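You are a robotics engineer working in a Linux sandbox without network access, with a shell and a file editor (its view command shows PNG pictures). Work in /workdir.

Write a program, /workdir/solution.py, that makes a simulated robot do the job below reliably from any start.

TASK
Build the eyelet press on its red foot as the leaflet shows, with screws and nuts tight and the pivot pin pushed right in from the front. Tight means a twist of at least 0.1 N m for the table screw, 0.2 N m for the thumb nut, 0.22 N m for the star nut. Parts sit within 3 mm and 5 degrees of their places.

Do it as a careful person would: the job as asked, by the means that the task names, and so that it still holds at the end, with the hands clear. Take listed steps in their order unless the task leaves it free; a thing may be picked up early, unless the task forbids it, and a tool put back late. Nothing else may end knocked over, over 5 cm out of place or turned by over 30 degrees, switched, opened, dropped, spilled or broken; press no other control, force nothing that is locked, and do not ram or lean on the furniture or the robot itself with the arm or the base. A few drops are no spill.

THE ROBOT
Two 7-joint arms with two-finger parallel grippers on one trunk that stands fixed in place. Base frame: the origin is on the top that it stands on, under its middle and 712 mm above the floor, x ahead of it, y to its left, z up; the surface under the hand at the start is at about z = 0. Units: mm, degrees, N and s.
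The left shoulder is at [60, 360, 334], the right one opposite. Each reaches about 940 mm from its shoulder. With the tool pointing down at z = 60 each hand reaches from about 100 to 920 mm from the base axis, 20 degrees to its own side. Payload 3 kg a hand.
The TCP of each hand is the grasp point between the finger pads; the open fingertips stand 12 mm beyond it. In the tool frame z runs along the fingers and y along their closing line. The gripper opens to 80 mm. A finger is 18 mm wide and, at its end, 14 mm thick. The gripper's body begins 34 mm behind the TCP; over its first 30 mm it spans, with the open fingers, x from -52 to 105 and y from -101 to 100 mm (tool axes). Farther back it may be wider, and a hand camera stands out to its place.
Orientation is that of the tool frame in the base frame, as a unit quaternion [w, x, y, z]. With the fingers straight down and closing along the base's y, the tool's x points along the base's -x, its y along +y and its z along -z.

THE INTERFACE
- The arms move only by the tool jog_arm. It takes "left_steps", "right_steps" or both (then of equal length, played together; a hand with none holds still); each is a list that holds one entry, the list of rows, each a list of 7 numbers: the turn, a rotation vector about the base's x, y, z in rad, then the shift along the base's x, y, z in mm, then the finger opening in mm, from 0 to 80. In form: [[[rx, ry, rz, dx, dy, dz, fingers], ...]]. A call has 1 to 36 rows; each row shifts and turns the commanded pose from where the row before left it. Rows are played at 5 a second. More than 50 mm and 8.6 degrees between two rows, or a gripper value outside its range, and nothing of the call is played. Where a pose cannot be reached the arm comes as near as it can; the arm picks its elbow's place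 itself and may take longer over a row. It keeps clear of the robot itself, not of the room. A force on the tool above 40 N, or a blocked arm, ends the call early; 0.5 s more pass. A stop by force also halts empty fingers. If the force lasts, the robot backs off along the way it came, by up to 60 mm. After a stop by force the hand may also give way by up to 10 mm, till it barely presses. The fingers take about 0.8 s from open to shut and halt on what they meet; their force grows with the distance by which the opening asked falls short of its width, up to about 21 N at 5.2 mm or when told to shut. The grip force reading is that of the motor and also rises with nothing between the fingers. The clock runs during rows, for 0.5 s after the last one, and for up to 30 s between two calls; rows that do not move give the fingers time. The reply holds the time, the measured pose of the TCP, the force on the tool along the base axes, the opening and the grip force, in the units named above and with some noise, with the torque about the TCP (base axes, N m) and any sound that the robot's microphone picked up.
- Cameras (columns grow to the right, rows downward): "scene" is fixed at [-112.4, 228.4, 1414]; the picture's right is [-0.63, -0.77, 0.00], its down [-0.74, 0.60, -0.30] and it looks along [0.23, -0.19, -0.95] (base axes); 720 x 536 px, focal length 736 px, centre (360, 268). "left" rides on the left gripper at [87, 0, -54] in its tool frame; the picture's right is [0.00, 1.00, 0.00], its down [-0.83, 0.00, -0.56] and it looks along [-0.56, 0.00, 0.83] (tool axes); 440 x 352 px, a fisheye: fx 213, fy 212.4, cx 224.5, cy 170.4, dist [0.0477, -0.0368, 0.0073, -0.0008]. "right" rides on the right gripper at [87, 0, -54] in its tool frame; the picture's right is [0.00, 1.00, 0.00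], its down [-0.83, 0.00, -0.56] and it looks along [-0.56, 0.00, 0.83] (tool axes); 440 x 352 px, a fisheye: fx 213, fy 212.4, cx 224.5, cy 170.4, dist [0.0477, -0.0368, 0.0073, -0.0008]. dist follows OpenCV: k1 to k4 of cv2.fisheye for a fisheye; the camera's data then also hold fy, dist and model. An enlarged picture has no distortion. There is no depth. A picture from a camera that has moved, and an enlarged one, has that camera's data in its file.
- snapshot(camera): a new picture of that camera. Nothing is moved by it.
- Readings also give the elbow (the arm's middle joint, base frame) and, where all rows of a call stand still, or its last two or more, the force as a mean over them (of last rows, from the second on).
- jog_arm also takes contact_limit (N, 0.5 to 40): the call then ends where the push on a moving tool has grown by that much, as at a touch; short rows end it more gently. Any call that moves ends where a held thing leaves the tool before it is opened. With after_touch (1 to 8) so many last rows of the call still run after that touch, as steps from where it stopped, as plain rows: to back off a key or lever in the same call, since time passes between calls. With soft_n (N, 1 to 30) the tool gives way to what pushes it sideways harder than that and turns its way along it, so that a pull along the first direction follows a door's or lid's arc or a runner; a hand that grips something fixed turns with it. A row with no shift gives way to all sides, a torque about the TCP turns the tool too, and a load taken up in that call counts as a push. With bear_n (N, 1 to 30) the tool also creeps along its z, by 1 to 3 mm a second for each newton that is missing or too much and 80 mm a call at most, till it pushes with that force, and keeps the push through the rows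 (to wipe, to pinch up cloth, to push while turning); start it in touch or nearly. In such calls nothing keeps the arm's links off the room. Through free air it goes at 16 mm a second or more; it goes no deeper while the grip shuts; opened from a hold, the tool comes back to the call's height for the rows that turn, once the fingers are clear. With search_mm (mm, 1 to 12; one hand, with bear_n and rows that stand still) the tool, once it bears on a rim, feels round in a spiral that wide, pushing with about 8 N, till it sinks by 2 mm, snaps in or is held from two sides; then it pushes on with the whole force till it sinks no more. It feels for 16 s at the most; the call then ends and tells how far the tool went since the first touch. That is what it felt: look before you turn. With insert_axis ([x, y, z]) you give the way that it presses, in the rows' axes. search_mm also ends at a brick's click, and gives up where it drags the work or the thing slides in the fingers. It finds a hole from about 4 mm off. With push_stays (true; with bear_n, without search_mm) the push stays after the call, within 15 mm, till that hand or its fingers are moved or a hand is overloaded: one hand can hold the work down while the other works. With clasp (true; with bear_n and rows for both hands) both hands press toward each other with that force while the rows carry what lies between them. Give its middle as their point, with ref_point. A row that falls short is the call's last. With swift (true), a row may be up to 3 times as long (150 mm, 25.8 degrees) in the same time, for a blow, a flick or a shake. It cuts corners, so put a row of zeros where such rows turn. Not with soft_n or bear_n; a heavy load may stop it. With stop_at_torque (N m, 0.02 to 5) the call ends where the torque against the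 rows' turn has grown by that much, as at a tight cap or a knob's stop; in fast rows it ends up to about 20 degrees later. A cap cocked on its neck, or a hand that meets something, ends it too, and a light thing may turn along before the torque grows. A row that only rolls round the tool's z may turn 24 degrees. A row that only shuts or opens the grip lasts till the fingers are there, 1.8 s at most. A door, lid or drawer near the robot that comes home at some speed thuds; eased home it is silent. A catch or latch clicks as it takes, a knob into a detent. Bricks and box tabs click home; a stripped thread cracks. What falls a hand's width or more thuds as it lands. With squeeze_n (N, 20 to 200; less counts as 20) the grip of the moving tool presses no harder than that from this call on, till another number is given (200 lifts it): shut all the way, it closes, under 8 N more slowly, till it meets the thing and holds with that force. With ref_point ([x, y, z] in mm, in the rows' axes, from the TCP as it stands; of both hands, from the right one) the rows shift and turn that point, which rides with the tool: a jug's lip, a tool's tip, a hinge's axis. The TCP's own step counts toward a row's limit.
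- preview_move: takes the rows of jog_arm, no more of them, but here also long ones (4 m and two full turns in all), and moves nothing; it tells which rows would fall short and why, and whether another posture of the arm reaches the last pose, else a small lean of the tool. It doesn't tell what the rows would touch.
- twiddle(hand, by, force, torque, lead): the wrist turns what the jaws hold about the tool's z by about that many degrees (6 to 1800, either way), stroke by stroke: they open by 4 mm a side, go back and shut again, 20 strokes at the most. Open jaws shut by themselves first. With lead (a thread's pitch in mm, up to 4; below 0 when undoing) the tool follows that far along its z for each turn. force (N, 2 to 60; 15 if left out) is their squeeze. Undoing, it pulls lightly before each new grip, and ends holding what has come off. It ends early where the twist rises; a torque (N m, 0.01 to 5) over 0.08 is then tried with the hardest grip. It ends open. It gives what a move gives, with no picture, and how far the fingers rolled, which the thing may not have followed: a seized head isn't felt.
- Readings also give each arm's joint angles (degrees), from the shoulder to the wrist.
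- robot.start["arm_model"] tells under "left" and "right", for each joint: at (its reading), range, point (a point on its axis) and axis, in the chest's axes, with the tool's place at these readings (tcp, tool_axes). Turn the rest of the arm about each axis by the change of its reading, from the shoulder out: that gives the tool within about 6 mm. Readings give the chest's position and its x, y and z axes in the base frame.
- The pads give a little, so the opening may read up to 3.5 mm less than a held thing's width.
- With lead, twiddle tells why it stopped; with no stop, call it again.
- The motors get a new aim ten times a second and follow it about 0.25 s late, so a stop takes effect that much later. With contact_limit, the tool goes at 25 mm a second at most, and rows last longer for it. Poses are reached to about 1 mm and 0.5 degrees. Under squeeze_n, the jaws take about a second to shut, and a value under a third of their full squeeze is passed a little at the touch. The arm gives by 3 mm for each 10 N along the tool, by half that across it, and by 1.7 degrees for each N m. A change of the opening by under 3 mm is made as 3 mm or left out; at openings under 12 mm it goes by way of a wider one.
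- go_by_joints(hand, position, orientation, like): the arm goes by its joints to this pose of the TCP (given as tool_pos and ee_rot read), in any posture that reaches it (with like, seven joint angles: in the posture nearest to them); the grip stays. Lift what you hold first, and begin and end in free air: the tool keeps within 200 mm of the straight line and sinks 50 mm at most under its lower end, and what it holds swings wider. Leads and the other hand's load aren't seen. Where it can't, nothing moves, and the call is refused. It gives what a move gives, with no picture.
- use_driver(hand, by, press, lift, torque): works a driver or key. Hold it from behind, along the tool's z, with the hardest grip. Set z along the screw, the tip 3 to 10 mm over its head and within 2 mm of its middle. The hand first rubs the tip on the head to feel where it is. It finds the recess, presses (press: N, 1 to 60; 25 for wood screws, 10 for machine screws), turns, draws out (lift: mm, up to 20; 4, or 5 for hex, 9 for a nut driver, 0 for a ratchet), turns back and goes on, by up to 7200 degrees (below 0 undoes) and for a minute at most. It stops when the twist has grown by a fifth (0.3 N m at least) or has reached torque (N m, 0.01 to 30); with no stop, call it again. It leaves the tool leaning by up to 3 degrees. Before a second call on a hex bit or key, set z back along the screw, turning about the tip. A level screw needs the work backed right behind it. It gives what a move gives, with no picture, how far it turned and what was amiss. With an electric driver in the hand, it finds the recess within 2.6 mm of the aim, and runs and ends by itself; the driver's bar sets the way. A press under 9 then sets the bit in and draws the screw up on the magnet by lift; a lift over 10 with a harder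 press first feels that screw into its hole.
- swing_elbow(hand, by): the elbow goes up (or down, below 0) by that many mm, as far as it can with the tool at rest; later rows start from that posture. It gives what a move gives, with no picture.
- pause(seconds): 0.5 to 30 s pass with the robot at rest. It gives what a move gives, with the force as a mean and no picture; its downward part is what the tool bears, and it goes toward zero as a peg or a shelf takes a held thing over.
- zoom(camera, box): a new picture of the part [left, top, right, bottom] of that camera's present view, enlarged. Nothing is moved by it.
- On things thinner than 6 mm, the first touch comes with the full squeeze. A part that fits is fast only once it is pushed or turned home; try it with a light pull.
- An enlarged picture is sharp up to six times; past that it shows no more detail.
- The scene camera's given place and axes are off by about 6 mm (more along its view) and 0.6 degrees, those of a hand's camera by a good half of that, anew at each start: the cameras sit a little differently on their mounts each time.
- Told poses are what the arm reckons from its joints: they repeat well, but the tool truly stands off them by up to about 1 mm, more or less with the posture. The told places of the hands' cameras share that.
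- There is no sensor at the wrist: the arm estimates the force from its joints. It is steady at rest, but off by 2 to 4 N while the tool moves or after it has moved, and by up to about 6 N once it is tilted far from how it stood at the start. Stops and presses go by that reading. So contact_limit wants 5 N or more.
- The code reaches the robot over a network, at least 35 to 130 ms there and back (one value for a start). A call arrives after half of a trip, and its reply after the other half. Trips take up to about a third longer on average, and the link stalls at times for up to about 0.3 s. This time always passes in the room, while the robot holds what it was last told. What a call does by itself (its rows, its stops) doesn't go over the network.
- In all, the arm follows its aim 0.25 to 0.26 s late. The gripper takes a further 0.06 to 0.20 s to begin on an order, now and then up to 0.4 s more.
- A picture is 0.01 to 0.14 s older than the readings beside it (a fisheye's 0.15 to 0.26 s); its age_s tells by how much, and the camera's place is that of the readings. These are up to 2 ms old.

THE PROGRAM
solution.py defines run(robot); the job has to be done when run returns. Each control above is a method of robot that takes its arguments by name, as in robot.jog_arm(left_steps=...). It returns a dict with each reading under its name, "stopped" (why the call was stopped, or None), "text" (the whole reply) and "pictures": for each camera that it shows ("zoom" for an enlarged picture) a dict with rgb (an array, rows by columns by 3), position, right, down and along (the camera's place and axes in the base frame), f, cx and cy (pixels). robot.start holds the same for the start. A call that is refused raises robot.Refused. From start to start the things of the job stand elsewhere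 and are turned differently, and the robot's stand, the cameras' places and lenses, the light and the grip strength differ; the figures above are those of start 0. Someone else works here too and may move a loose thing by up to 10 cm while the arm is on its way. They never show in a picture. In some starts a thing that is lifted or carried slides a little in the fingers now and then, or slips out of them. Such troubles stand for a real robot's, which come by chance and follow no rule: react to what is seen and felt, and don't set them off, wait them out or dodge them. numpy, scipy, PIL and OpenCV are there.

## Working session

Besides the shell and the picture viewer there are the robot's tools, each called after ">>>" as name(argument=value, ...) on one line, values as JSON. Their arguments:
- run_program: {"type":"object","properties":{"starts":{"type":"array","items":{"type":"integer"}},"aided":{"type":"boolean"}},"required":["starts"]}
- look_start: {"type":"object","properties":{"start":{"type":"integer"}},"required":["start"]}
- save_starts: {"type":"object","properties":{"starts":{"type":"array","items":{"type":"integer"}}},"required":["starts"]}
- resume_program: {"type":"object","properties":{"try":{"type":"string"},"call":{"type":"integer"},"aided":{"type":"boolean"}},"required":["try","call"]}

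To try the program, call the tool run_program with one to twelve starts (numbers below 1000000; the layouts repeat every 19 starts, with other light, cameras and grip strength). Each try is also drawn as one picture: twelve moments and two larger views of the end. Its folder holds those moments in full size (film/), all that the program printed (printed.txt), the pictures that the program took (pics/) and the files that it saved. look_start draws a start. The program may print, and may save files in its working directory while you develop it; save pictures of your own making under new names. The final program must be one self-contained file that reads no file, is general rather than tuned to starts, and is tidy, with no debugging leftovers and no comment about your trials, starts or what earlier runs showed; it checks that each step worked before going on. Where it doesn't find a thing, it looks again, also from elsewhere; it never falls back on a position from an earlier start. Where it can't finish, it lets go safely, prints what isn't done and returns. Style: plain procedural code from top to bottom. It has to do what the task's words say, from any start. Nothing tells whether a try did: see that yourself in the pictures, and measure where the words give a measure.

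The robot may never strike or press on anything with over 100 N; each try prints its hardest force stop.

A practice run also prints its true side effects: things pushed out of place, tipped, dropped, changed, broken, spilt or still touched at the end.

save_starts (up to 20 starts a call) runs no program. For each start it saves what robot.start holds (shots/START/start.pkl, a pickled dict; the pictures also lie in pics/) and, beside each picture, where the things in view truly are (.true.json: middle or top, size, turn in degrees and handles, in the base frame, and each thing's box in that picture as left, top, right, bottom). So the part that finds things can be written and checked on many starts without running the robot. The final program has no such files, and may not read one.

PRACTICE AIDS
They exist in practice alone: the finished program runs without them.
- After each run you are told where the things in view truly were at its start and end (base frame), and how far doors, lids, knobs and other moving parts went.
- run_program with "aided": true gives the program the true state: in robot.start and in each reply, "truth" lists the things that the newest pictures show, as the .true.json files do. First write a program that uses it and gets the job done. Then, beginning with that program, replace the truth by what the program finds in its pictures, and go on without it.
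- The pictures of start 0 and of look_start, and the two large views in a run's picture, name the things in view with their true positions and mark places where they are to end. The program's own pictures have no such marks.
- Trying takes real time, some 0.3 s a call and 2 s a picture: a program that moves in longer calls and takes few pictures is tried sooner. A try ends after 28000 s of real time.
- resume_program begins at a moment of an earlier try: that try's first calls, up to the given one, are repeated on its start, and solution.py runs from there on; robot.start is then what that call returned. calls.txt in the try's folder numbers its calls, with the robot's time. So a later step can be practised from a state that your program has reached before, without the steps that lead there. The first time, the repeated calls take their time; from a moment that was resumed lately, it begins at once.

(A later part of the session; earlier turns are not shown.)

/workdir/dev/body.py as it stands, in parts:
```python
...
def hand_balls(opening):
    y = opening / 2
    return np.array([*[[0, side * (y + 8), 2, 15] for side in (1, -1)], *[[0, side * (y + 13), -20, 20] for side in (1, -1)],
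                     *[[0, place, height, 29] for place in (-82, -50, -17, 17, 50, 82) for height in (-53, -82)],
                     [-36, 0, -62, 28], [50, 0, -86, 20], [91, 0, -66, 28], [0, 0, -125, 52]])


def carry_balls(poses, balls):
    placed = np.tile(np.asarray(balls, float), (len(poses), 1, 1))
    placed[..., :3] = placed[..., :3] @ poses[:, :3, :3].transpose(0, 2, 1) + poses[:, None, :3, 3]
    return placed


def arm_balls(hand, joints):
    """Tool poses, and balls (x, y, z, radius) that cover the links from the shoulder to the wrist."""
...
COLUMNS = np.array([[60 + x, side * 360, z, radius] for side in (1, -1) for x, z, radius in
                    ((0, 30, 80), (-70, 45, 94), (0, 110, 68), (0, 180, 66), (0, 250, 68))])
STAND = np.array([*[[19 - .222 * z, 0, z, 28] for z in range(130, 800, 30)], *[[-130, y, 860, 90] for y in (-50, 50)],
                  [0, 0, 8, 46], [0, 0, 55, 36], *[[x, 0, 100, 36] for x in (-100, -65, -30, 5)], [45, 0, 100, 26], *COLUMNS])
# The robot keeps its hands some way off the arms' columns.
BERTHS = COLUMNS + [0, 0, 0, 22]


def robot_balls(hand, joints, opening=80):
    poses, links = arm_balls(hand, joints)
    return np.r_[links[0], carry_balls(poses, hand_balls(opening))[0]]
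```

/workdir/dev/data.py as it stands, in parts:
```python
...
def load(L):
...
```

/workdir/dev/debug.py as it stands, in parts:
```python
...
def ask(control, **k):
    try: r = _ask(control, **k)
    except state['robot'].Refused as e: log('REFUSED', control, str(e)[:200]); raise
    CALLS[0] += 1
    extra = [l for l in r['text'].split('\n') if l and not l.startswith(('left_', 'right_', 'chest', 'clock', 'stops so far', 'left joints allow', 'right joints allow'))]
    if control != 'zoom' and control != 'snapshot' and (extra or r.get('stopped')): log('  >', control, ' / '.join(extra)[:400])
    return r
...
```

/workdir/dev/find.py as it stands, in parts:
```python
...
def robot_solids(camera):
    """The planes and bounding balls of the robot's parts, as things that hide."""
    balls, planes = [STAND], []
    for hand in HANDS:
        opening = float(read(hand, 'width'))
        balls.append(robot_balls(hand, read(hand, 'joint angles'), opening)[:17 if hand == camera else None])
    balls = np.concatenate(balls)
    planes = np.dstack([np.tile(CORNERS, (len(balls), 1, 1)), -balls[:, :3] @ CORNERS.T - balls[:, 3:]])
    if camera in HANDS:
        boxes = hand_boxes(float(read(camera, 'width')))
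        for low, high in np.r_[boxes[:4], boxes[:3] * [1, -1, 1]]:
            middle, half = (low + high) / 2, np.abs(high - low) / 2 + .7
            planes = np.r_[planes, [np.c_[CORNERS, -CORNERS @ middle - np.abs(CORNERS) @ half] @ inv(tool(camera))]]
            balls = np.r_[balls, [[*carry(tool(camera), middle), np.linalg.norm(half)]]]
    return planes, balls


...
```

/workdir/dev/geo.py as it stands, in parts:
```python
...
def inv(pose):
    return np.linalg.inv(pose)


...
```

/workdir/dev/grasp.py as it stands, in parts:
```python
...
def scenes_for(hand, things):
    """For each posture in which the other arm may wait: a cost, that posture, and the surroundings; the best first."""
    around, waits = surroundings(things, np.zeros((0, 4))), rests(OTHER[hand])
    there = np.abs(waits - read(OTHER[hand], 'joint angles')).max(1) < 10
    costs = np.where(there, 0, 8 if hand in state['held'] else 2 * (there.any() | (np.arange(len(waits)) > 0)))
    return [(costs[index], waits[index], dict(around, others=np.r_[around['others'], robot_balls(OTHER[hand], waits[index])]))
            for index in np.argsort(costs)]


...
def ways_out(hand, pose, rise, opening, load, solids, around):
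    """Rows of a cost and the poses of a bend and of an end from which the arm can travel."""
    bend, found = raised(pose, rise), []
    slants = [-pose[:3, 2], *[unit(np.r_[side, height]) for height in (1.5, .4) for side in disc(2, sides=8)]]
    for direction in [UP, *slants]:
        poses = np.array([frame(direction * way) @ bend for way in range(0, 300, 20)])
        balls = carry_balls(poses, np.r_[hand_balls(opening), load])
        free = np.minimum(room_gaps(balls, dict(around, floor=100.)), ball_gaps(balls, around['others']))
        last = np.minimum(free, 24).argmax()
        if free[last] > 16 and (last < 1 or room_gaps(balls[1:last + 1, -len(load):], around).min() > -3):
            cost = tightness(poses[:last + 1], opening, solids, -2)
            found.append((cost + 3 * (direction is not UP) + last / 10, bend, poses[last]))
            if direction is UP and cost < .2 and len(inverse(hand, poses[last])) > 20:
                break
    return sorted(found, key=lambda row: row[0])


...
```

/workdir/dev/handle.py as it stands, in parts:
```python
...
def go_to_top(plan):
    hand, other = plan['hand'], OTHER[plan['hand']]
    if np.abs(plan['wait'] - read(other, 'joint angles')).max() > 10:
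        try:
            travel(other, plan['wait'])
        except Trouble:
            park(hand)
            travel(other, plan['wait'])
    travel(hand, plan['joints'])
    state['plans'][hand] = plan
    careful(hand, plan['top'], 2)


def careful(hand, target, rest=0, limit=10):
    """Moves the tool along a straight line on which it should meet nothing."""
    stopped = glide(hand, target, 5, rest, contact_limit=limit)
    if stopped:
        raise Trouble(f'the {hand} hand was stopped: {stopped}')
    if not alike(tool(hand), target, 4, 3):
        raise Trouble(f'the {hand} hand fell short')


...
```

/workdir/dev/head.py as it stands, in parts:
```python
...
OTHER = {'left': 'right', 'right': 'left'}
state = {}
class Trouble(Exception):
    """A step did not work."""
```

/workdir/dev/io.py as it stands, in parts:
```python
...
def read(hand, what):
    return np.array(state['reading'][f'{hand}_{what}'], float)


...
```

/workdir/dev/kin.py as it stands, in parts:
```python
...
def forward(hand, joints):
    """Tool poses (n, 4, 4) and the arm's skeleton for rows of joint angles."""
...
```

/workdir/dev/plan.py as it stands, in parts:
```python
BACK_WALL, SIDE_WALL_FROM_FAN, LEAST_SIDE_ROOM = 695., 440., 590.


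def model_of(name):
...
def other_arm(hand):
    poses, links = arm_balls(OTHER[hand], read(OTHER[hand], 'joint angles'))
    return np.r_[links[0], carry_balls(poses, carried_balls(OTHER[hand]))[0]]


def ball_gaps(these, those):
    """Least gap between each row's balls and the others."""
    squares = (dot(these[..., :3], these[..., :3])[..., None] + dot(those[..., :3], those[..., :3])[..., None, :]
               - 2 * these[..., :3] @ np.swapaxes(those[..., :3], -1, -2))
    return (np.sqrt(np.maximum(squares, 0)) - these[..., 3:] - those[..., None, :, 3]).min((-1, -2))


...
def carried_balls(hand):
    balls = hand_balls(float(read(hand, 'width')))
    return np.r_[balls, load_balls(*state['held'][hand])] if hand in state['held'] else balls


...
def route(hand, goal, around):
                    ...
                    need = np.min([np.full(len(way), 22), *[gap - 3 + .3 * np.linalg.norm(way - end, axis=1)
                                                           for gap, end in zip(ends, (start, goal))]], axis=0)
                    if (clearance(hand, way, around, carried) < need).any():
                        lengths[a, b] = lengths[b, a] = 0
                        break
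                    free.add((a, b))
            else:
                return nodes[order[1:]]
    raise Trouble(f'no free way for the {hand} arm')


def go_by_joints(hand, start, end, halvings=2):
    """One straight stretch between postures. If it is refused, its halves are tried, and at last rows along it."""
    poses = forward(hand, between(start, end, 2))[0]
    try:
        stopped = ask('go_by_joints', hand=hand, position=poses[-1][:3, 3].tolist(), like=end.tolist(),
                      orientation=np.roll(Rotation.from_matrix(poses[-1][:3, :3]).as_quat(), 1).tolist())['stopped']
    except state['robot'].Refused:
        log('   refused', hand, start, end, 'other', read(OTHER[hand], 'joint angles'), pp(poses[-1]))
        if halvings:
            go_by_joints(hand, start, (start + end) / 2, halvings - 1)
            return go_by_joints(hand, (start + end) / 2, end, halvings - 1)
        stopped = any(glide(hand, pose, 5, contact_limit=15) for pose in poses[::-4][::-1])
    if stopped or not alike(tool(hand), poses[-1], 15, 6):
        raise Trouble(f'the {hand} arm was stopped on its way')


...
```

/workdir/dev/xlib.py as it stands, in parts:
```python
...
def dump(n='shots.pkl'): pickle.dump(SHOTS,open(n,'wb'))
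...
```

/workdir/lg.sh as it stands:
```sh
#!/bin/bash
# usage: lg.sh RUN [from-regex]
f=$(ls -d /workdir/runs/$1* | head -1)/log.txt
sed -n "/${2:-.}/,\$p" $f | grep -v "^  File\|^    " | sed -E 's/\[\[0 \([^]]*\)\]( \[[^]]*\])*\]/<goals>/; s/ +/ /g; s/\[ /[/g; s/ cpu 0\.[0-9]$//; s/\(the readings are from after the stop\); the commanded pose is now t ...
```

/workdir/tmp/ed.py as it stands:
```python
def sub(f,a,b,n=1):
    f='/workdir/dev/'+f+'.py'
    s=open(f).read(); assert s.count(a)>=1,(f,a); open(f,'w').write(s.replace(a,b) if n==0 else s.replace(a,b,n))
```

```bash
cd /workdir; ls runs | tail -20; cat tmp/ed.py; cat tmp/plantest.py; cat dev/offl.py; for s in 6 13; do W=200 ./lg.sh 034*start$s | grep -A3 "^\[[0-9 s]*\] aim" | grep -v "fit \|^--" | cut -c1-200; done
```

```text
024_start0
025_start0
026_start0
027_start0
027_start2
027_start4
027_start6
028_start4
029_start4
030_start4
031_start4
032_start4
032_start6
032_start8
033_start4
034_start10
034_start11
034_start13
034_start6
035_start13
def sub(f,a,b,n=1):
    f='/workdir/dev/'+f+'.py'
    s=open(f).read(); assert s.count(a)>=1,(f,a); open(f,'w').write(s.replace(a,b) if n==0 else s.replace(a,b,n))
exec(open('dev/offl.py').read())
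LAY=pickle.load(open('tmp/layouts.pkl','rb'))
def colgap(T,op):
    local=(COLUMNS[:,:3]-T[:3,3])@T[:3,:3];local[:,1]=abs(local[:,1])
    return min((np.linalg.norm(np.maximum(np.maximum(lo-local,local-hi),0),axis=1)-COLUMNS[:,3]).min() for lo,hi in hand_boxes(op))
def desc(p):
    if not p: return 'NONE'
    g=p['grip'];c=colgap(p['place']@g,p['width']+PLAY)
    return '%s%d:%.0f'%(p['hand'][0],round(np.degrees(np.arcsin(g[2,0]))),p['total'])+('~' if abs((p['top']-p['bend'])[:2,3]).max()>1 else '')+(' col%.0f'%c if c<37 else '')
for L in map(int,sys.argv[1:]):
    state.clear();state.update(things=dict(LAY[L]),held={},reading={h+'_joint angles':[-45,-30,0,115,0,95,0] for h in HANDS},failed=[]);th=state['things'];t=time.time();row=[]
    for n,(base,seat,entry) in SEATS.items():
        if n=='anvil':
            p=plan_move('driver',th,equals('driver',th['driver']),suits=leaves_rear_free)
            if not p or p['total']>22 or 'col' in desc(p): row.append('driver '+desc(p))
        goal=th[base]@seat;moves=MOVES.get(n,[LEVEL])
        p=plan_move(n,th,equals(n,goal),moves,25 if n=='pin' else max(25,entry+6)-moves[0][2,3],upright if n in NUTS else None)
        if not p or p['total']>25 or 'col' in desc(p):
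            row.append(n+' '+desc(p)+(' <aside '+desc(plan_move(n,th,free_places(n,th)))+' at %.0f %.0f>'%tuple(th[n][:2,3]) if n in UPRIGHT else ''))
        th[n]=goal
    print(L,'%.0fs'%(time.time()-t),' | '.join(row),flush=True)
# offline: loads all final modules; restore(run, mark) sets state from a dump
import pickle,time,sys,glob,os
for f in 'head geo kin mod parts fit see body io plan find survey grasp handle drive job'.split():
    if os.path.exists(f'/workdir/dev/{f}.py'): exec(compile(open(f'/workdir/dev/{f}.py').read(),f+'.py','exec'))
np.set_printoptions(precision=2,suppress=True,linewidth=170)
def pp(T): return '(%.1f %.1f %.1f | %.1f %.1f %.1f)' % (*T[:3, 3], *Rotation.from_matrix(T[:3, :3]).as_euler('ZYX', degrees=True))
def dumpof(run): return pickle.load(open(glob.glob(f'/workdir/runs/{run}*/dump.pkl')[-1] if '_' not in str(run) else f'/workdir/runs/{run}/dump.pkl','rb'))
def restore(d,mark=-1):
    m=d['marks'][mark] if isinstance(mark,int) else [x for x in d['marks'] if x[0]==mark][-1]
    state.clear();state.update(pickle.loads(pickle.dumps(m[2])));state.setdefault('reading',{});state.setdefault('whites',dict(left=[],right=[],scene=[]))
def vw(w):
    rgb=cv2.imdecode(w['jpg'],1);t=w['told']
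    v=make_view(w['camera'],dict(rgb=rgb,position=t[:3,3],right=t[:3,0],down=t[:3,1],along=t[:3,2],f=w['f'],cx=w['centre'][0],cy=w['centre'][1]))
    return dict(w,tone=v['tone'],rgb=rgb)
def overlay(v,items=(),k=1,things=None):
    im=cv2.resize((255*(v['rgb']/255.)**.7).astype(np.uint8)[:,:,::-1],None,fx=k,fy=k,interpolation=cv2.INTER_CUBIC)
    for n,T in items:
        w=screened(v,n,T,things if things is not None else dict(items));m=model_of(n);to=inv(eye_of(v))@T
        for u in project(v,carry(to,m['points'][in_sight(m,w,to,w['blockers'])])): cv2.circle(im,tuple(int(a) for a in (u*k-.5)*16),10,(0,255,0),-1,cv2.LINE_AA,4)
    cv2.putText(im,'%s %s'%(v['camera'],v.get('n')),(im.shape[1]//2-40,14),0,.5,(255,0,255),1)
    return im
def sheet(ims,out='tmp/a.png',cols=4,size=440):
    ims=[cv2.resize(i[:,(i.shape[1]-i.shape[0])//2:][:,:i.shape[0]],(size,size),interpolation=cv2.INTER_AREA) for i in ims]
    while len(ims)%cols: ims.append(ims[0]*0)
    cv2.imwrite(out,np.vstack([np.hstack(ims[i:i+cols]) for i in range(0,len(ims),cols)]))
[160 162s] aim left table (0.0 0 0.0 | 0 0 0) [-0. -0. -1.] -> (334.0 -35.7 36.2 | 90.1 -14.9 -179.9)
[161 163s] > jog_arm stopped in row 5 (left hand): the force on the tool changed by as much as was asked; the commanded pose now lies on the row's line, as far along as the tool got
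[161 163s] push_home left (334.0 -35.7 36.2 | 90.1 -14.9 -179.9) [-0. -0. -1.] -> 0.19
[192 215s] aim left anvil (0.0 0 0 | 60.0 0 0.0) [-0. -0. -1.] -> (334.0 -35.3 41.2 | 150.2 -0.3 -179.9)
[193 216s] > jog_arm stopped in row 4 (left hand): the force on the tool changed by as much as was asked; the commanded pose now lies on the row's line, as far along as the tool got
[194 224s] > jog_arm the left tool went since the first touch: [-0.9, -0.6, -0.1] / stopped in row 5 (left hand): it sank and bears again, or is held from two sides; the commanded pose is now the meas
[194 224s] push_home left (334.0 -35.3 41.2 | 150.2 -0.3 -179.9) [-0. -0. -1.] -> 0.16
[235 294s] aim right guide (0 0 0 | 0 0 0) [-0. -0. -1.] -> (333.9 -85.6 37.7 | -90.2 -29.9 180.0)
[236 298s] > jog_arm stopped in row 14 (right hand): the force on the tool changed by as much as was asked; the commanded pose now lies on the row's line, as far along as the tool got
[236 298s] push_home right (333.9 -85.6 37.7 | -90.2 -29.9 180.0) [-0. -0. -1.] -> 0.24
[270 359s] aim left thumb (0.0 0 0.0 | -150.0 0 0.0) [-0. -0. -1.] -> (333.9 -98.4 47.5 | -59.7 0.5 180.0)
[271 361s] > jog_arm stopped in row 6 (left hand): the force on the tool changed by as much as was asked; the commanded pose now lies on the row's line, as far along as the tool got
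[271 361s] nut at 6.086170961004768
[507 718s] aim right tube (0.0 0 0 | 90.0 0 0.0) [-0. -0. -1.] -> (335.2 -151.8 81.9 | 179.7 -29.8 -179.7)
[509 729s] push_home right (335.2 -151.8 97.9 | 179.7 -29.8 -179.7) [-0. -0. -1.] -> -4.00
[545 783s] aim right arm (0 0 0 | 0 0 0) [-0. -0. -1.] -> (333.8 -84.4 149.8 | -90.2 -0.2 179.9)
[546 789s] > jog_arm stopped in row 26 (right hand): the force on the tool changed by as much as was asked; the commanded pose now lies on the row's line, as far along as the tool got
[546 789s] push_home right (333.8 -84.4 149.8 | -90.2 -0.2 179.9) [-0. -0. -1.] -> -0.11
[592 868s] aim right spring (0.0 0 0 | 150.0 0 0.0) [-0. -0. -1.] -> (334.3 -33.6 121.7 | -120.4 -16.5 -179.3)
[593 869s] > jog_arm stopped in row 6 (right hand): the force on the tool changed by as much as was asked; the commanded pose now lies on the row's line, as far along as the tool got
[593 869s] push_home right (334.3 -33.6 121.7 | -120.4 -16.5 -179.3) [-0. -0. -1.] -> 0.75
[631 947s] aim right collar (0.0 0 0.0 | -30.0 0 0.0) [-0. -0. -1.] -> (334.0 -152.0 115.9 | 60.0 14.9 -180.0)
[632 951s] > jog_arm stopped in row 14 (right hand): the force on the tool changed by as much as was asked; the commanded pose now lies on the row's line, as far along as the tool got
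[633 968s] > jog_arm the right tool went since the first touch: [-0.4, 1.3, -0.7] / stopped in row 5 (right hand): the force on the tool passed its limit at 71 N 
[633 968s] push_home right (334.0 -152.0 115.9 | 60.0 14.9 -180.0) [-0. -0. -1.] -> 0.51
[683 1050s] aim left ram (0.0 0 0.0 | 150.0 0 0.0) [-0. -0. -1.] -> (333.4 -34.5 141.3 | -119.9 -15.6 -179.6)
[685 1060s] > jog_arm stopped in row 9 (left hand): the force on the tool changed by as much as was asked; the commanded pose now lies on the row's line, as far along as the tool got
[685 1060s] push_home left (333.4 -34.5 141.3 | -119.9 -15.6 -179.6) [-0. -0. -1.] -> -1.23
[728 1126s] aim left star (0.0 0 0 | 0 0 0) [-0. -0. -1.] -> (333.8 -151.3 128.2 | 90.1 0.2 -179.9)
[729 1128s] > jog_arm stopped in row 5 (left hand): the force on the tool changed by as much as was asked; the commanded pose now lies on the row's line, as far along as the tool got
[729 1128s] nut at 7.900039808361413
[892 1372s] aim left lever (0.0 0 0.0 | 0 0 0) [-0. -0. -1.] -> (334.2 -49.6 151.9 | 89.7 0 -180.0)
[893 1377s] > jog_arm stopped in row 18 (left hand): the force on the tool changed by as much as was asked; the commanded pose now lies on the row's line, as far along as the tool got
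[893 1377s] push_home left (334.2 -49.6 151.9 | 89.7 0 -180.0) [-0. -0. -1.] -> 0.23
[940 1444s] aim left pin (0.0 0 0.0 | 0 0 0) [1. -0. 0.] -> (309.5 -85.1 147.9 | -180.0 0.1 180.0)
[941 1450s] > jog_arm stopped in row 23 (left hand): the force on the tool changed by as much as was asked; the commanded pose now lies on the row's line, as far along as the tool got
[941 1450s] push_home left (309.5 -85.1 147.9 | -180.0 0.1 180.0) [1. -0. 0.] -> -0.02
[162 172s] aim right table (0.0 0 0.0 | 180.0 0 0.0) [-0. -0. -1.] -> (334.0 -35.2 35.4 | -90.0 -15.0 180.0)
[163 174s] > jog_arm stopped in row 5 (right hand): the force on the tool changed by as much as was asked; the commanded pose now lies on the row's line, as far along as the tool got
[163 174s] push_home right (334.0 -35.2 35.4 | -90.0 -15.0 180.0) [-0. -0. -1.] -> -0.16
[208 251s] aim left anvil (0 0 0.0 | 120.0 0 0.0) [-0. -0. -1.] -> (334.7 -35.1 40.8 | -150.0 -0.1 -179.9)
[209 255s] > jog_arm stopped in row 14 (left hand): the force on the tool changed by as much as was asked; the commanded pose now lies on the row's line, as far along as the tool got
[209 255s] push_home left (334.7 -35.1 40.8 | -150.0 -0.1 -179.9) [-0. -0. -1.] -> 0.36
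[249 328s] aim right guide (0.0 0 0.0 | 0 0 0) [-0. -0. -1.] -> (334.1 -93.4 36.1 | 89.9 14.8 179.9)
[250 331s] > jog_arm stopped in row 15 (right hand): the force on the tool changed by as much as was asked; the commanded pose now lies on the row's line, as far along as the tool got
[250 331s] push_home right (334.1 -93.4 36.1 | 89.9 14.8 179.9) [-0. -0. -1.] -> 0.22
[293 404s] aim left thumb (0.0 0 0.0 | -150.0 0 0.0) [-0. -0. -1.] -> (333.8 -98.2 48.9 | -59.9 -0.2 180.0)
[294 406s] > jog_arm stopped in row 6 (left hand): the force on the tool changed by as much as was asked; the commanded pose now lies on the row's line, as far along as the tool got
[294 406s] nut at 6.189647047359934
[540 793s] aim right tube (0 0 0 | 90.0 0 0.0) [-0. -0. -1.] -> (333.8 -151.5 81.4 | -180.0 -29.8 -179.9)
[542 804s] push_home right (333.8 -151.5 97.4 | -180.0 -29.8 -179.9) [-0. -0. -1.] -> -4.22
[575 858s] aim right arm (0.0 0 0.0 | 0 0 0) [-0. -0. -1.] -> (333.8 -84.5 150.2 | -90.0 -0.2 179.9)
[576 864s] > jog_arm stopped in row 26 (right hand): the force on the tool changed by as much as was asked; the commanded pose now lies on the row's line, as far along as the tool got
[576 864s] push_home right (333.8 -84.5 150.2 | -90.0 -0.2 179.9) [-0. -0. -1.] -> -0.31
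[614 946s] aim right spring (0.0 0 0 | -165.0 0 0.0) [-0. -0. -1.] -> (334.0 -33.7 122.1 | -74.9 -0.7 179.7)
[615 948s] > jog_arm stopped in row 7 (right hand): the force on the tool changed by as much as was asked; the commanded pose now lies on the row's line, as far along as the tool got
[615 948s] push_home right (334.0 -33.7 122.1 | -74.9 -0.7 179.7) [-0. -0. -1.] -> 0.46
[647 1013s] aim right collar (0.0 0 0 | -30.0 0 0.0) [-0. -0. -1.] -> (334.0 -151.6 117.3 | 60.2 15.3 -180.0)
[648 1016s] > jog_arm stopped in row 14 (right hand): the force on the tool changed by as much as was asked; the commanded pose now lies on the row's line, as far along as the tool got
[648 1016s] push_home right (334.0 -151.6 117.3 | 60.2 15.3 -180.0) [-0. -0. -1.] -> 0.97
[697 1100s] aim left ram (0.0 0 0 | 150.0 0 0.0) [-0. -0. -1.] -> (333.5 -33.4 141.0 | -120.2 -15.8 -179.1)
[699 1111s] > jog_arm stopped in row 9 (left hand): the force on the tool changed by as much as was asked; the commanded pose now lies on the row's line, as far along as the tool got
[699 1111s] push_home left (333.5 -33.4 141.0 | -120.2 -15.8 -179.1) [-0. -0. -1.] -> -0.97
[738 1178s] aim left star (0 0 0.0 | 0 0 0) [-0. -0. -1.] -> (333.7 -151.2 129.3 | 89.9 0.1 180.0)
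[739 1180s] > jog_arm stopped in row 6 (left hand): the force on the tool changed by as much as was asked; the commanded pose now lies on the row's line, as far along as the tool got
[739 1180s] nut at 7.783947809956487
[904 1447s] aim left lever (0.0 0 0.0 | 0 0 0) [-0. -0. -1.] -> (334.0 -49.4 151.5 | 90.1 0.2 179.9)
[905 1451s] > jog_arm stopped in row 16 (left hand): the force on the tool changed by as much as was asked; the commanded pose now lies on the row's line, as far along as the tool got
[905 1451s] push_home left (334.0 -49.4 151.5 | 90.1 0.2 179.9) [-0. -0. -1.] -> 0.59
[945 1515s] aim right pin (0.0 0 0.0 | 0 0 0) [1. -0. 0.] -> (309.5 -85.2 147.3 | 179.4 0.1 179.9)
[946 1520s] > jog_arm stopped in row 22 (right hand): the force on the tool changed by as much as was asked; the commanded pose now lies on the row's line, as far along as the tool got
[946 1520s] push_home right (309.5 -85.2 147.3 | 179.4 0.1 179.9) [1. -0. 0.] -> -0.05
```

```bash
cd /workdir; cat > tmp/traypos.py <<'E'
import pickle,numpy as np
L=pickle.load(open('tmp/layouts.pkl','rb'))
for k in sorted(L):
    t=L[k]['things'] if 'things' in L[k] else L[k]
    out=[]
    for n in ('anvil','lever','driver','thumb','star','spring','collar','guide','tube'):
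        r=np.linalg.inv(t['tray'])@t[n]
        if n in('anvil','lever') or (abs(r[0,3])<110 and abs(r[1,3])<85): out.append('%s (%.0f %.0f z%.1f)'%(n,r[0,3],r[1,3],t[n][2,3]))
    print(k,' '.join(out))
E
python tmp/traypos.py
```

```text
0 anvil (-135 21 z0.0) lever (158 -10 z12.3)
1 anvil (16 -44 z8.0) lever (109 125 z12.3)
2 anvil (95 -106 z0.0) lever (138 73 z12.3)
3 anvil (15 -26 z8.0) lever (-156 86 z12.3)
4 anvil (114 -129 z0.0) lever (207 7 z12.3)
5 anvil (-72 -201 z0.0) lever (-258 29 z12.3)
6 anvil (-319 6 z0.0) lever (37 1 z21.3)
7 anvil (-225 95 z0.0) lever (136 137 z12.3)
8 anvil (-1 -66 z8.0) lever (198 48 z12.3)
9 anvil (-47 -205 z0.0) lever (200 -16 z12.3)
10 anvil (-24 -11 z0.0) lever (107 140 z12.3)
11 anvil (26 198 z0.0) lever (193 129 z12.3)
12 anvil (163 -42 z0.0) lever (168 106 z12.3)
13 anvil (-36 -53 z8.0) lever (-238 -213 z12.3)
14 anvil (-174 -97 z0.0) lever (141 87 z12.3)
15 anvil (165 137 z0.0) lever (130 -19 z12.3)
16 anvil (-224 85 z0.0) lever (-118 -72 z17.3)
17 anvil (37 140 z0.0) lever (7 -268 z12.9)
18 anvil (-236 -249 z0.0) lever (-178 58 z12.3)
```

```bash
cd /workdir; ls shots | head -30; ls shots/29 shots/29/pics 2>/dev/null; python - <<'E'
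import json,glob
for s in (29,10,20,22,27,32):
    f=glob.glob(f'shots/{s}/pics/*scene*.true.json')
    if not f: continue
    d=json.load(open(f[0]))
    for t in (d if isinstance(d,list) else d.get('things',d)):
        n=t if isinstance(t,str) else t.get('name')
        if any(k in n for k in('anvil','tray')): print(s,t if not isinstance(t,str) else (t,d[t]))
E
W=200 ./lg.sh 034*start10 | grep -i "anvil\|tray" | head -20
```

```text
0
1
10
11
12
13
14
15
16
17
18
2
3
4
5
6
7
8
9
10 {'name': 'eyelet anvil', 'centre': [246.0, -388.0, 17.0], 'size': [20.0, 20.0, 34.0], 'yaw': -93.0, 'tilt': 0, 'foot_top_z': [0.0, 34.0], 'box': [594, 355, 609, 370]}
[136 96s] found tray (347.3 -210.7 1.0 | -96.8 0 0.0) 0.54*
[136 96s] found anvil (247.1 -386.8 4.3 | 0 0 0.0) 0.62* 0.27 0.26 0.09
[175 187s] plan_move anvil <dict> <24> [(0.0 0 0.0 | 0 0.0 0)] 26.50 None -> <left tilt 0 cost 3 5 wait 0 at (247.1 -386.8 41.5 | 165.0 0 0) top [247. -387. 166.]> cpu 3.1
[188 216s] fit anvil [100] d [2.62 -2.48 -0.01] [0. 0. 0.] score 0.27 sight 1.00
[190 222s] fit anvil [101] d [2.96 -0.43 -0.01] [0. 0. 0.] score 0.27 sight 1.00
[199 234s] fit anvil [102] hold d [0.15 -0.08 0. ] [0.02 0. 0. ] score 0.11 sight 0.45
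[201 240s] take anvil <left tilt 0 cost 3 5 wait 0 at (247.1 -386.8 41.5 | 165.0 0 0) top [247. -387. 166.]> -> None
[201 240s] MARK held anvil
[204 245s] TROUBLE mount anvil the left arm was stopped on its way
[295 280s] found tray (347.1 -210.5 1.3 | -96.8 0 0.0) 0.50*
[295 280s] found anvil MISSING 0.25 0.22 0.22 0.09
```

```bash
cd /workdir; cat > tmp/e1.py <<'E'
exec(open('tmp/ed.py').read())
sub('head','''    """A step did not work."""
''','''    """A step did not work."""


class Blocked(Trouble):
    """An arm could not go the way that was planned."""
''')
sub('body','''for x in (-100, -65, -30, 5)], [45, 0, 100, 26], *COLUMNS])
# The robot keeps its hands some way off the arms' columns.
BERTHS = COLUMNS + [0, 0, 0, 22]''','''for x in (-100, -65, -30, 5)], *COLUMNS])
# The robot keeps its hands some way off the arms' columns and the mast's clamp.
BERTHS = np.r_[COLUMNS + [0, 0, 0, 22], [[40, 0, 100, 26]]]''')
sub('body','''def robot_balls(hand, joints, opening=80):
    poses, links = arm_balls(hand, joints)
    return np.r_[links[0], carry_balls(poses, hand_balls(opening))[0]]''','''def robot_balls(hand, joints, carried, margin=0):
    poses, links = arm_balls(hand, joints)
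    return np.r_[links[0] + [0, 0, 0, margin], carry_balls(poses, carried)[0]]''')
sub('find','''        opening = float(read(hand, 'width'))
        balls.append(robot_balls(hand, read(hand, 'joint angles'), opening)[:17 if hand == camera else None])''','''        fingers = hand_balls(float(read(hand, 'width')))
        balls.append(robot_balls(hand, read(hand, 'joint angles'), fingers)[:17 if hand == camera else None])''')
sub('plan','''    poses, links = arm_balls(OTHER[hand], read(OTHER[hand], 'joint angles'))
    return np.r_[links[0], carry_balls(poses, carried_balls(OTHER[hand]))[0]]''','''    return robot_balls(OTHER[hand], read(OTHER[hand], 'joint angles'), carried_balls(OTHER[hand]), ARM_MARGIN)''')
sub('plan','''LEAST_SIDE_ROOM = 695., 440., 590.
''','''LEAST_SIDE_ROOM = 695., 440., 590.
ARM_MARGIN = 25.
''')
sub('plan',"raise Trouble(f'no free way","raise Blocked(f'no free way")
sub('plan',"raise Trouble(f'the {hand} arm was stopped","raise Blocked(f'the {hand} arm was stopped")
sub('plan','''        if halvings:
''','''        sunk = forward(hand, start)[1]['elbow'][0, 2] - read(hand, 'elbow')[2]
        if sunk > 20:
            ask('swing_elbow', hand=hand, by=float(sunk))
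        if halvings:
''')
sub('grasp','''    return [(costs[index], waits[index], dict(around, others=np.r_[around['others'], robot_balls(OTHER[hand], waits[index])]))
            for index in np.argsort(costs)]''','''    arms = [robot_balls(OTHER[hand], wait, hand_balls(80), ARM_MARGIN) for wait in waits]
    return [(costs[index], waits[index], dict(around, others=np.r_[around['others'], arms[index]])) for index in np.argsort(costs)]''')
sub('grasp',"ball_gaps(balls, around['others']))","ball_gaps(balls, around['others']) - 20)")
sub('handle',"raise Trouble(f'the {hand} hand was stopped","raise Blocked(f'the {hand} hand was stopped")
sub('handle',"raise Trouble(f'the {hand} hand fell short","raise Blocked(f'the {hand} hand fell short")
sub('handle','''    hand, other = plan['hand'], OTHER[plan['hand']]
''','''    hand, other = plan['hand'], OTHER[plan['hand']]
    state['tried'] = hand, plan['place'] @ plan['grip']
''')
E
python tmp/e1.py; python - <<'E'
import pickle,numpy as np,json,glob
L=pickle.load(open('tmp/layouts.pkl','rb'))
names={'eyelet anvil':'anvil'}
for k in sorted(L):
    f=glob.glob(f'shots/{k}/pics/*scene*.true.json')[0]
    d=json.load(open(f)); d=d if isinstance(d,list) else d['things']
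    if k==0: print([t['name'] for t in d])
    out=[]
    for t in d:
        for n in ('anvil','star','spring','collar','thumb','guide','tube'):
            if n in t['name'] and n in L[k]:
                e=np.linalg.norm(L[k][n][:2,3]-t['centre'][:2])
                if e>6: out.append((t['name'],t['centre'],L[k][n][:3,3].round()))
    print(k,out)
E
```

```text
['press table', 'eyelet anvil', 'edge guide', 'spacer tube', 'press arm', 'clamp collar', 'return spring', 'press ram', 'press lever', 'pivot pin', 'table screw', 'table screw', 'thumb nut', 'star nut', 'desk fan plug', 'desk fan vanes']
0 []
1 []
2 []
3 []
4 []
5 []
6 []
7 []
8 []
9 [('return spring', [116.0, 155.0, 13.0], array([300., 120.,   0.]))]
10 [('eyelet anvil', [246.0, -388.0, 17.0], array([ 339., -186.,    0.])), ('star nut', [203.0, -278.0, 8.0], array([ 150., -150.,    0.]))]
11 []
12 []
13 []
14 []
15 []
16 []
17 []
18 []
```

```bash
cd /workdir; python - <<'E'
import pickle,numpy as np
L=pickle.load(open('tmp/layouts.pkl','rb'))
L[9]['spring'][:2,3]=116,155; L[10]['anvil'][:2,3]=246,-388; L[10]['star'][:2,3]=203,-278
pickle.dump(L,open('tmp/layouts.pkl','wb'))
E
export OMP_NUM_THREADS=1
(python tmp/plantest.py 0 1 2 3 4 5 6 7 8 9 > tmp/pt_a.txt 2>&1 &) ; (python tmp/plantest.py 10 11 12 13 14 15 16 17 18 > tmp/pt_b.txt 2>&1 &)
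grep -h CHECK runs/034*/log.txt runs/035*/log.txt runs/032*/log.txt | sed -E 's/^\[[^]]*\] CHECK //' | sort -s -k1,1 | awk '{n=$1; printf "%s %s", (n!=p?"\n"n":":""), $(NF-3)"/"$(NF-2)"(z"$4")"; p=n}'; echo; grep -h "stroke\|height" runs/035*/log.txt | tail -24
```

```text
anvil: 0.68/0.64(z0.1) 0.71/0.49(z-0.5) 0.66/0.40(z-0.7) 0.81/0.55(z-1.0) 0.71/0.41(z-0.3) 0.76/0.54(z-0.8)
arm: 0.62/1.00(z-1.7) 0.60/1.00(z-2.9) 0.63/1.00(z-2.0) 0.58/1.00(z-2.4) 0.62/1.00(z-1.2) 0.58/1.00(z-0.9) 0.61/1.00(z-1.6) 0.59/1.00(z-0.3) 0.57/1.00(z-2.6) 0.52/1.00(z-0.8)
collar: 0.63/0.78(z0.3) 0.65/0.85(z0.2) 0.73/0.73(z-0.0) 0.63/0.81(z0.1) 0.71/0.75(z0.6) 0.66/0.78(z0.2) 0.67/0.78(z0.5) 0.64/0.78(z0.2)
guide: 0.64/0.63(z0.1) 0.44/0.20(z0.2) 0.71/0.60(z-0.4) 0.77/0.66(z0.0) 0.80/0.86(z0.0) 0.84/0.85(z0.5)
lever: 0.60/1.00(z-0.3) 0.60/1.00(z-0.2) 0.61/0.84(z0.1) 0.63/0.84(z0.6)
pin: 0.52/0.27(z0.5) 0.56/0.29(z0.6) 0.36/0.36(z0.5) 0.43/0.34(z0.4)
ram: 0.47/0.23(z0.0) 0.44/0.30(z0.6) 0.41/0.20(z0.4) 0.47/0.28(z0.6) 0.39/0.20(z-0.3) 0.47/0.28(z0.1) 0.42/0.25(z-0.2) 0.43/0.28(z-0.0)
spring: 0.49/0.46(z-2.9) 0.58/0.56(z-2.3) 0.44/0.52(z-2.5) 0.59/0.56(z-2.1) 0.20/0.59(z-0.9) 0.47/0.61(z-0.1) 0.20/0.59(z-1.0) 0.50/0.59(z-0.9) 0.27/0.53(z-3.2) 0.18/0.56(z-0.9)
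star: 0.48/1.00(z6.3) 0.19/1.00(z-0.6) 0.19/1.00(z-1.6) 0.16/1.00(z-1.0) 0.11/1.00(z-1.5) 0.10/1.00(z-0.7)
table: 0.79/1.00(z0.2) 0.71/1.00(z0.5) 0.80/1.00(z0.4) 0.83/1.00(z0.7) 0.72/1.00(z0.1) 0.84/1.00(z0.0) 0.76/1.00(z0.4) 0.72/1.00(z0.6)
thumb: 0.52/1.00(z3.4) 0.51/1.00(z1.5) 0.45/1.00(z3.1) 0.49/1.00(z1.3) 0.46/1.00(z3.4) 0.53/1.00(z1.7)
tube: 0.74/0.60(z0.4) 0.76/0.60(z0.6) 0.71/0.44(z-0.3) 0.74/0.49(z-0.3) 0.80/0.56(z0.6) 0.69/0.57(z-0.1) 0.63/0.45(z-0.3) 0.66/0.43(z-0.4) 0.62/0.47(z-0.4) 0.55/0.43(z-0.2)
[536 763s] stroke 10 closed -0.26 turned 0.08 later 0.11 open -0.06 [{'name': 'thumb nut', 'centre': [334.0, -98.0, 38.0], 'size': [26.0, 26.0, 16.0], 'yaw': 18.0, 'tilt': 0, 'foot_top_z': [30.0, 46.0]}]
[543 771s] stroke 10 closed -0.13 turned 0.18 later 0.12 open -0.04 [{'name': 'thumb nut', 'centre': [334.0, -98.0, 38.0], 'size': [26.0, 26.0, 16.0], 'yaw': 18.0, 'tilt': 0, 'foot_top_z': [30.0, 46.0]}]
[550 780s] stroke 20 closed -0.16 turned -0.05 later -0.10 open -0.20 [{'name': 'thumb nut', 'centre': [334.0, -98.0, 38.0], 'size': [26.0, 26.0, 16.0], 'yaw': 18.0, 'tilt': 0, 'foot_top_z': [30.0, 46.0]}]
[557 790s] stroke 40 closed -0.36 turned -0.17 later -0.20 open -0.33 [{'name': 'thumb nut', 'centre': [334.0, -98.0, 38.0], 'size': [26.0, 26.0, 16.0], 'yaw': 17.0, 'tilt': 0, 'foot_top_z': [30.0, 46.0]}]
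[564 800s] stroke 40 closed -0.28 turned -0.09 later -0.25 open -0.29 [{'name': 'thumb nut', 'centre': [334.0, -98.0, 38.0], 'size': [26.0, 26.0, 16.0], 'yaw': 17.0, 'tilt': 0, 'foot_top_z': [30.0, 46.0]}]
[571 808s] stroke 20 closed -0.23 turned -0.12 later -0.12 open -0.22 [{'name': 'thumb nut', 'centre': [334.0, -98.0, 38.0], 'size': [26.0, 26.0, 16.0], 'yaw': 17.0, 'tilt': 0, 'foot_top_z': [30.0, 46.0]}]
[579 819s] stroke -40 closed -0.12 turned -0.31 later -0.37 open -0.32 [{'name': 'thumb nut', 'centre': [334.0, -98.0, 38.0], 'size': [26.0, 26.0, 16.0], 'yaw': 51.0, 'tilt': 0, 'foot_top_z': [30.0, 46.0]}]
[587 829s] stroke -40 closed -0.29 turned -0.22 later -0.22 open -0.27 [{'name': 'thumb nut', 'centre': [334.0, -98.0, 38.0], 'size': [26.0, 26.0, 16.0], 'yaw': 91.0, 'tilt': 0, 'foot_top_z': [30.0, 46.0]}]
[594 838s] stroke 20 closed -0.21 turned -0.17 later -0.14 open -0.17 [{'name': 'thumb nut', 'centre': [334.0, -98.0, 38.0], 'size': [26.0, 26.0, 16.0], 'yaw': 71.0, 'tilt': 0, 'foot_top_z': [30.0, 46.0]}]
[601 846s] stroke 20 closed -0.18 turned -0.20 later -0.21 open -0.18 [{'name': 'thumb nut', 'centre': [334.0, -98.0, 38.0], 'size': [26.0, 26.0, 16.0], 'yaw': 51.0, 'tilt': 0, 'foot_top_z': [30.0, 46.0]}]
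[608 854s] stroke 20 closed -0.32 turned -0.16 later -0.26 open -0.20 [{'name': 'thumb nut', 'centre': [334.0, -98.0, 38.0], 'size': [26.0, 26.0, 16.0], 'yaw': 33.0, 'tilt': 0, 'foot_top_z': [30.0, 46.0]}]
[615 863s] stroke 20 closed -0.17 turned -0.11 later -0.17 open -0.14 [{'name': 'thumb nut', 'centre': [334.0, -98.0, 38.0], 'size': [26.0, 26.0, 16.0], 'yaw': 23.0, 'tilt': 0, 'foot_top_z': [30.0, 46.0]}]
[622 871s] stroke 20 closed -0.23 turned -0.07 later -0.07 open -0.16 [{'name': 'thumb nut', 'centre': [334.0, -98.0, 38.0], 'size': [26.0, 26.0, 16.0], 'yaw': 18.0, 'tilt': 0, 'foot_top_z': [30.0, 46.0]}]
[629 879s] stroke 20 closed -0.29 turned 0.02 later 0.00 open -0.11 [{'name': 'thumb nut', 'centre': [334.0, -98.0, 38.0], 'size': [26.0, 26.0, 16.0], 'yaw': 18.0, 'tilt': 0, 'foot_top_z': [30.0, 46.0]}]
[637 890s] stroke -40 closed -0.15 turned -0.24 later -0.24 open -0.26 [{'name': 'thumb nut', 'centre': [334.0, -98.0, 38.0], 'size': [26.0, 26.0, 16.0], 'yaw': 52.0, 'tilt': 0, 'foot_top_z': [30.0, 46.0]}]
[645 901s] stroke -40 closed -0.17 turned -0.07 later -0.06 open -0.04 [{'name': 'thumb nut', 'centre': [334.0, -98.0, 38.0], 'size': [26.0, 26.0, 16.0], 'yaw': 91.0, 'tilt': 0, 'foot_top_z': [30.0, 46.0]}]
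[647 917s]   > twiddle fingers rolled: 63.0 / strokes: 3 / stopped: the twist at the wrist rose to the torque asked for
[650 936s]   > twiddle fingers rolled: 63.0 / strokes: 3 / stopped: the twist at the wrist rose to the torque asked for
[653 946s]   > twiddle fingers rolled: 60.0 / strokes: 1
[656 957s]   > twiddle fingers rolled: 60.0 / strokes: 1
```

```bash
cd /workdir; grep -n "Blocked\|ARM_MARGIN" dev/{head,plan,grasp,handle}.py | cut -c1-120; pgrep -af plantest; cat tmp/pt_a.txt tmp/pt_b.txt
```

```text
dev/head.py:20:class Blocked(Trouble):
dev/plan.py:2:ARM_MARGIN = 25.
dev/plan.py:26:    return robot_balls(OTHER[hand], read(OTHER[hand], 'joint angles'), carried_balls(OTHER[hand]), ARM_MA
dev/plan.py:136:    raise Blocked(f'no free way for the {hand} arm')
dev/plan.py:155:        raise Blocked(f'the {hand} arm was stopped on its way')
dev/grasp.py:51:    arms = [robot_balls(OTHER[hand], wait, hand_balls(80), ARM_MARGIN) for wait in waits]
dev/handle.py:46:        raise Blocked(f'the {hand} hand was stopped: {stopped}')
dev/handle.py:48:        raise Blocked(f'the {hand} hand fell short')
0 131s thumb r0:60~ col30 <aside l-15:14~ at 187 -267> | star NONE <aside l45:77~ col17 at 186 -352> | pin r0:41
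1 128s table r45:27~ col35 <aside r45:29~ col35 at 182 279> | tube NONE <aside NONE at 544 240> | collar r-15:18~ col35 <aside r-15:20~ col35 at 261 365>
2 138s table l-15:43~ <aside r0:44~ col32 at 32 171> | star NONE <aside l-15:13~ at 101 -214>
10 124s guide NONE <aside r-15:21~ at 85 208> | star l0:13~ col36 <aside l-15:13~ at 203 -278>
11 159s guide r0:26~ <aside r0:8 at 201 175>
12 152s guide r0:29~ <aside r0:7 at 281 237> | star NONE <aside NONE at 176 -354> | pin r0:45
```

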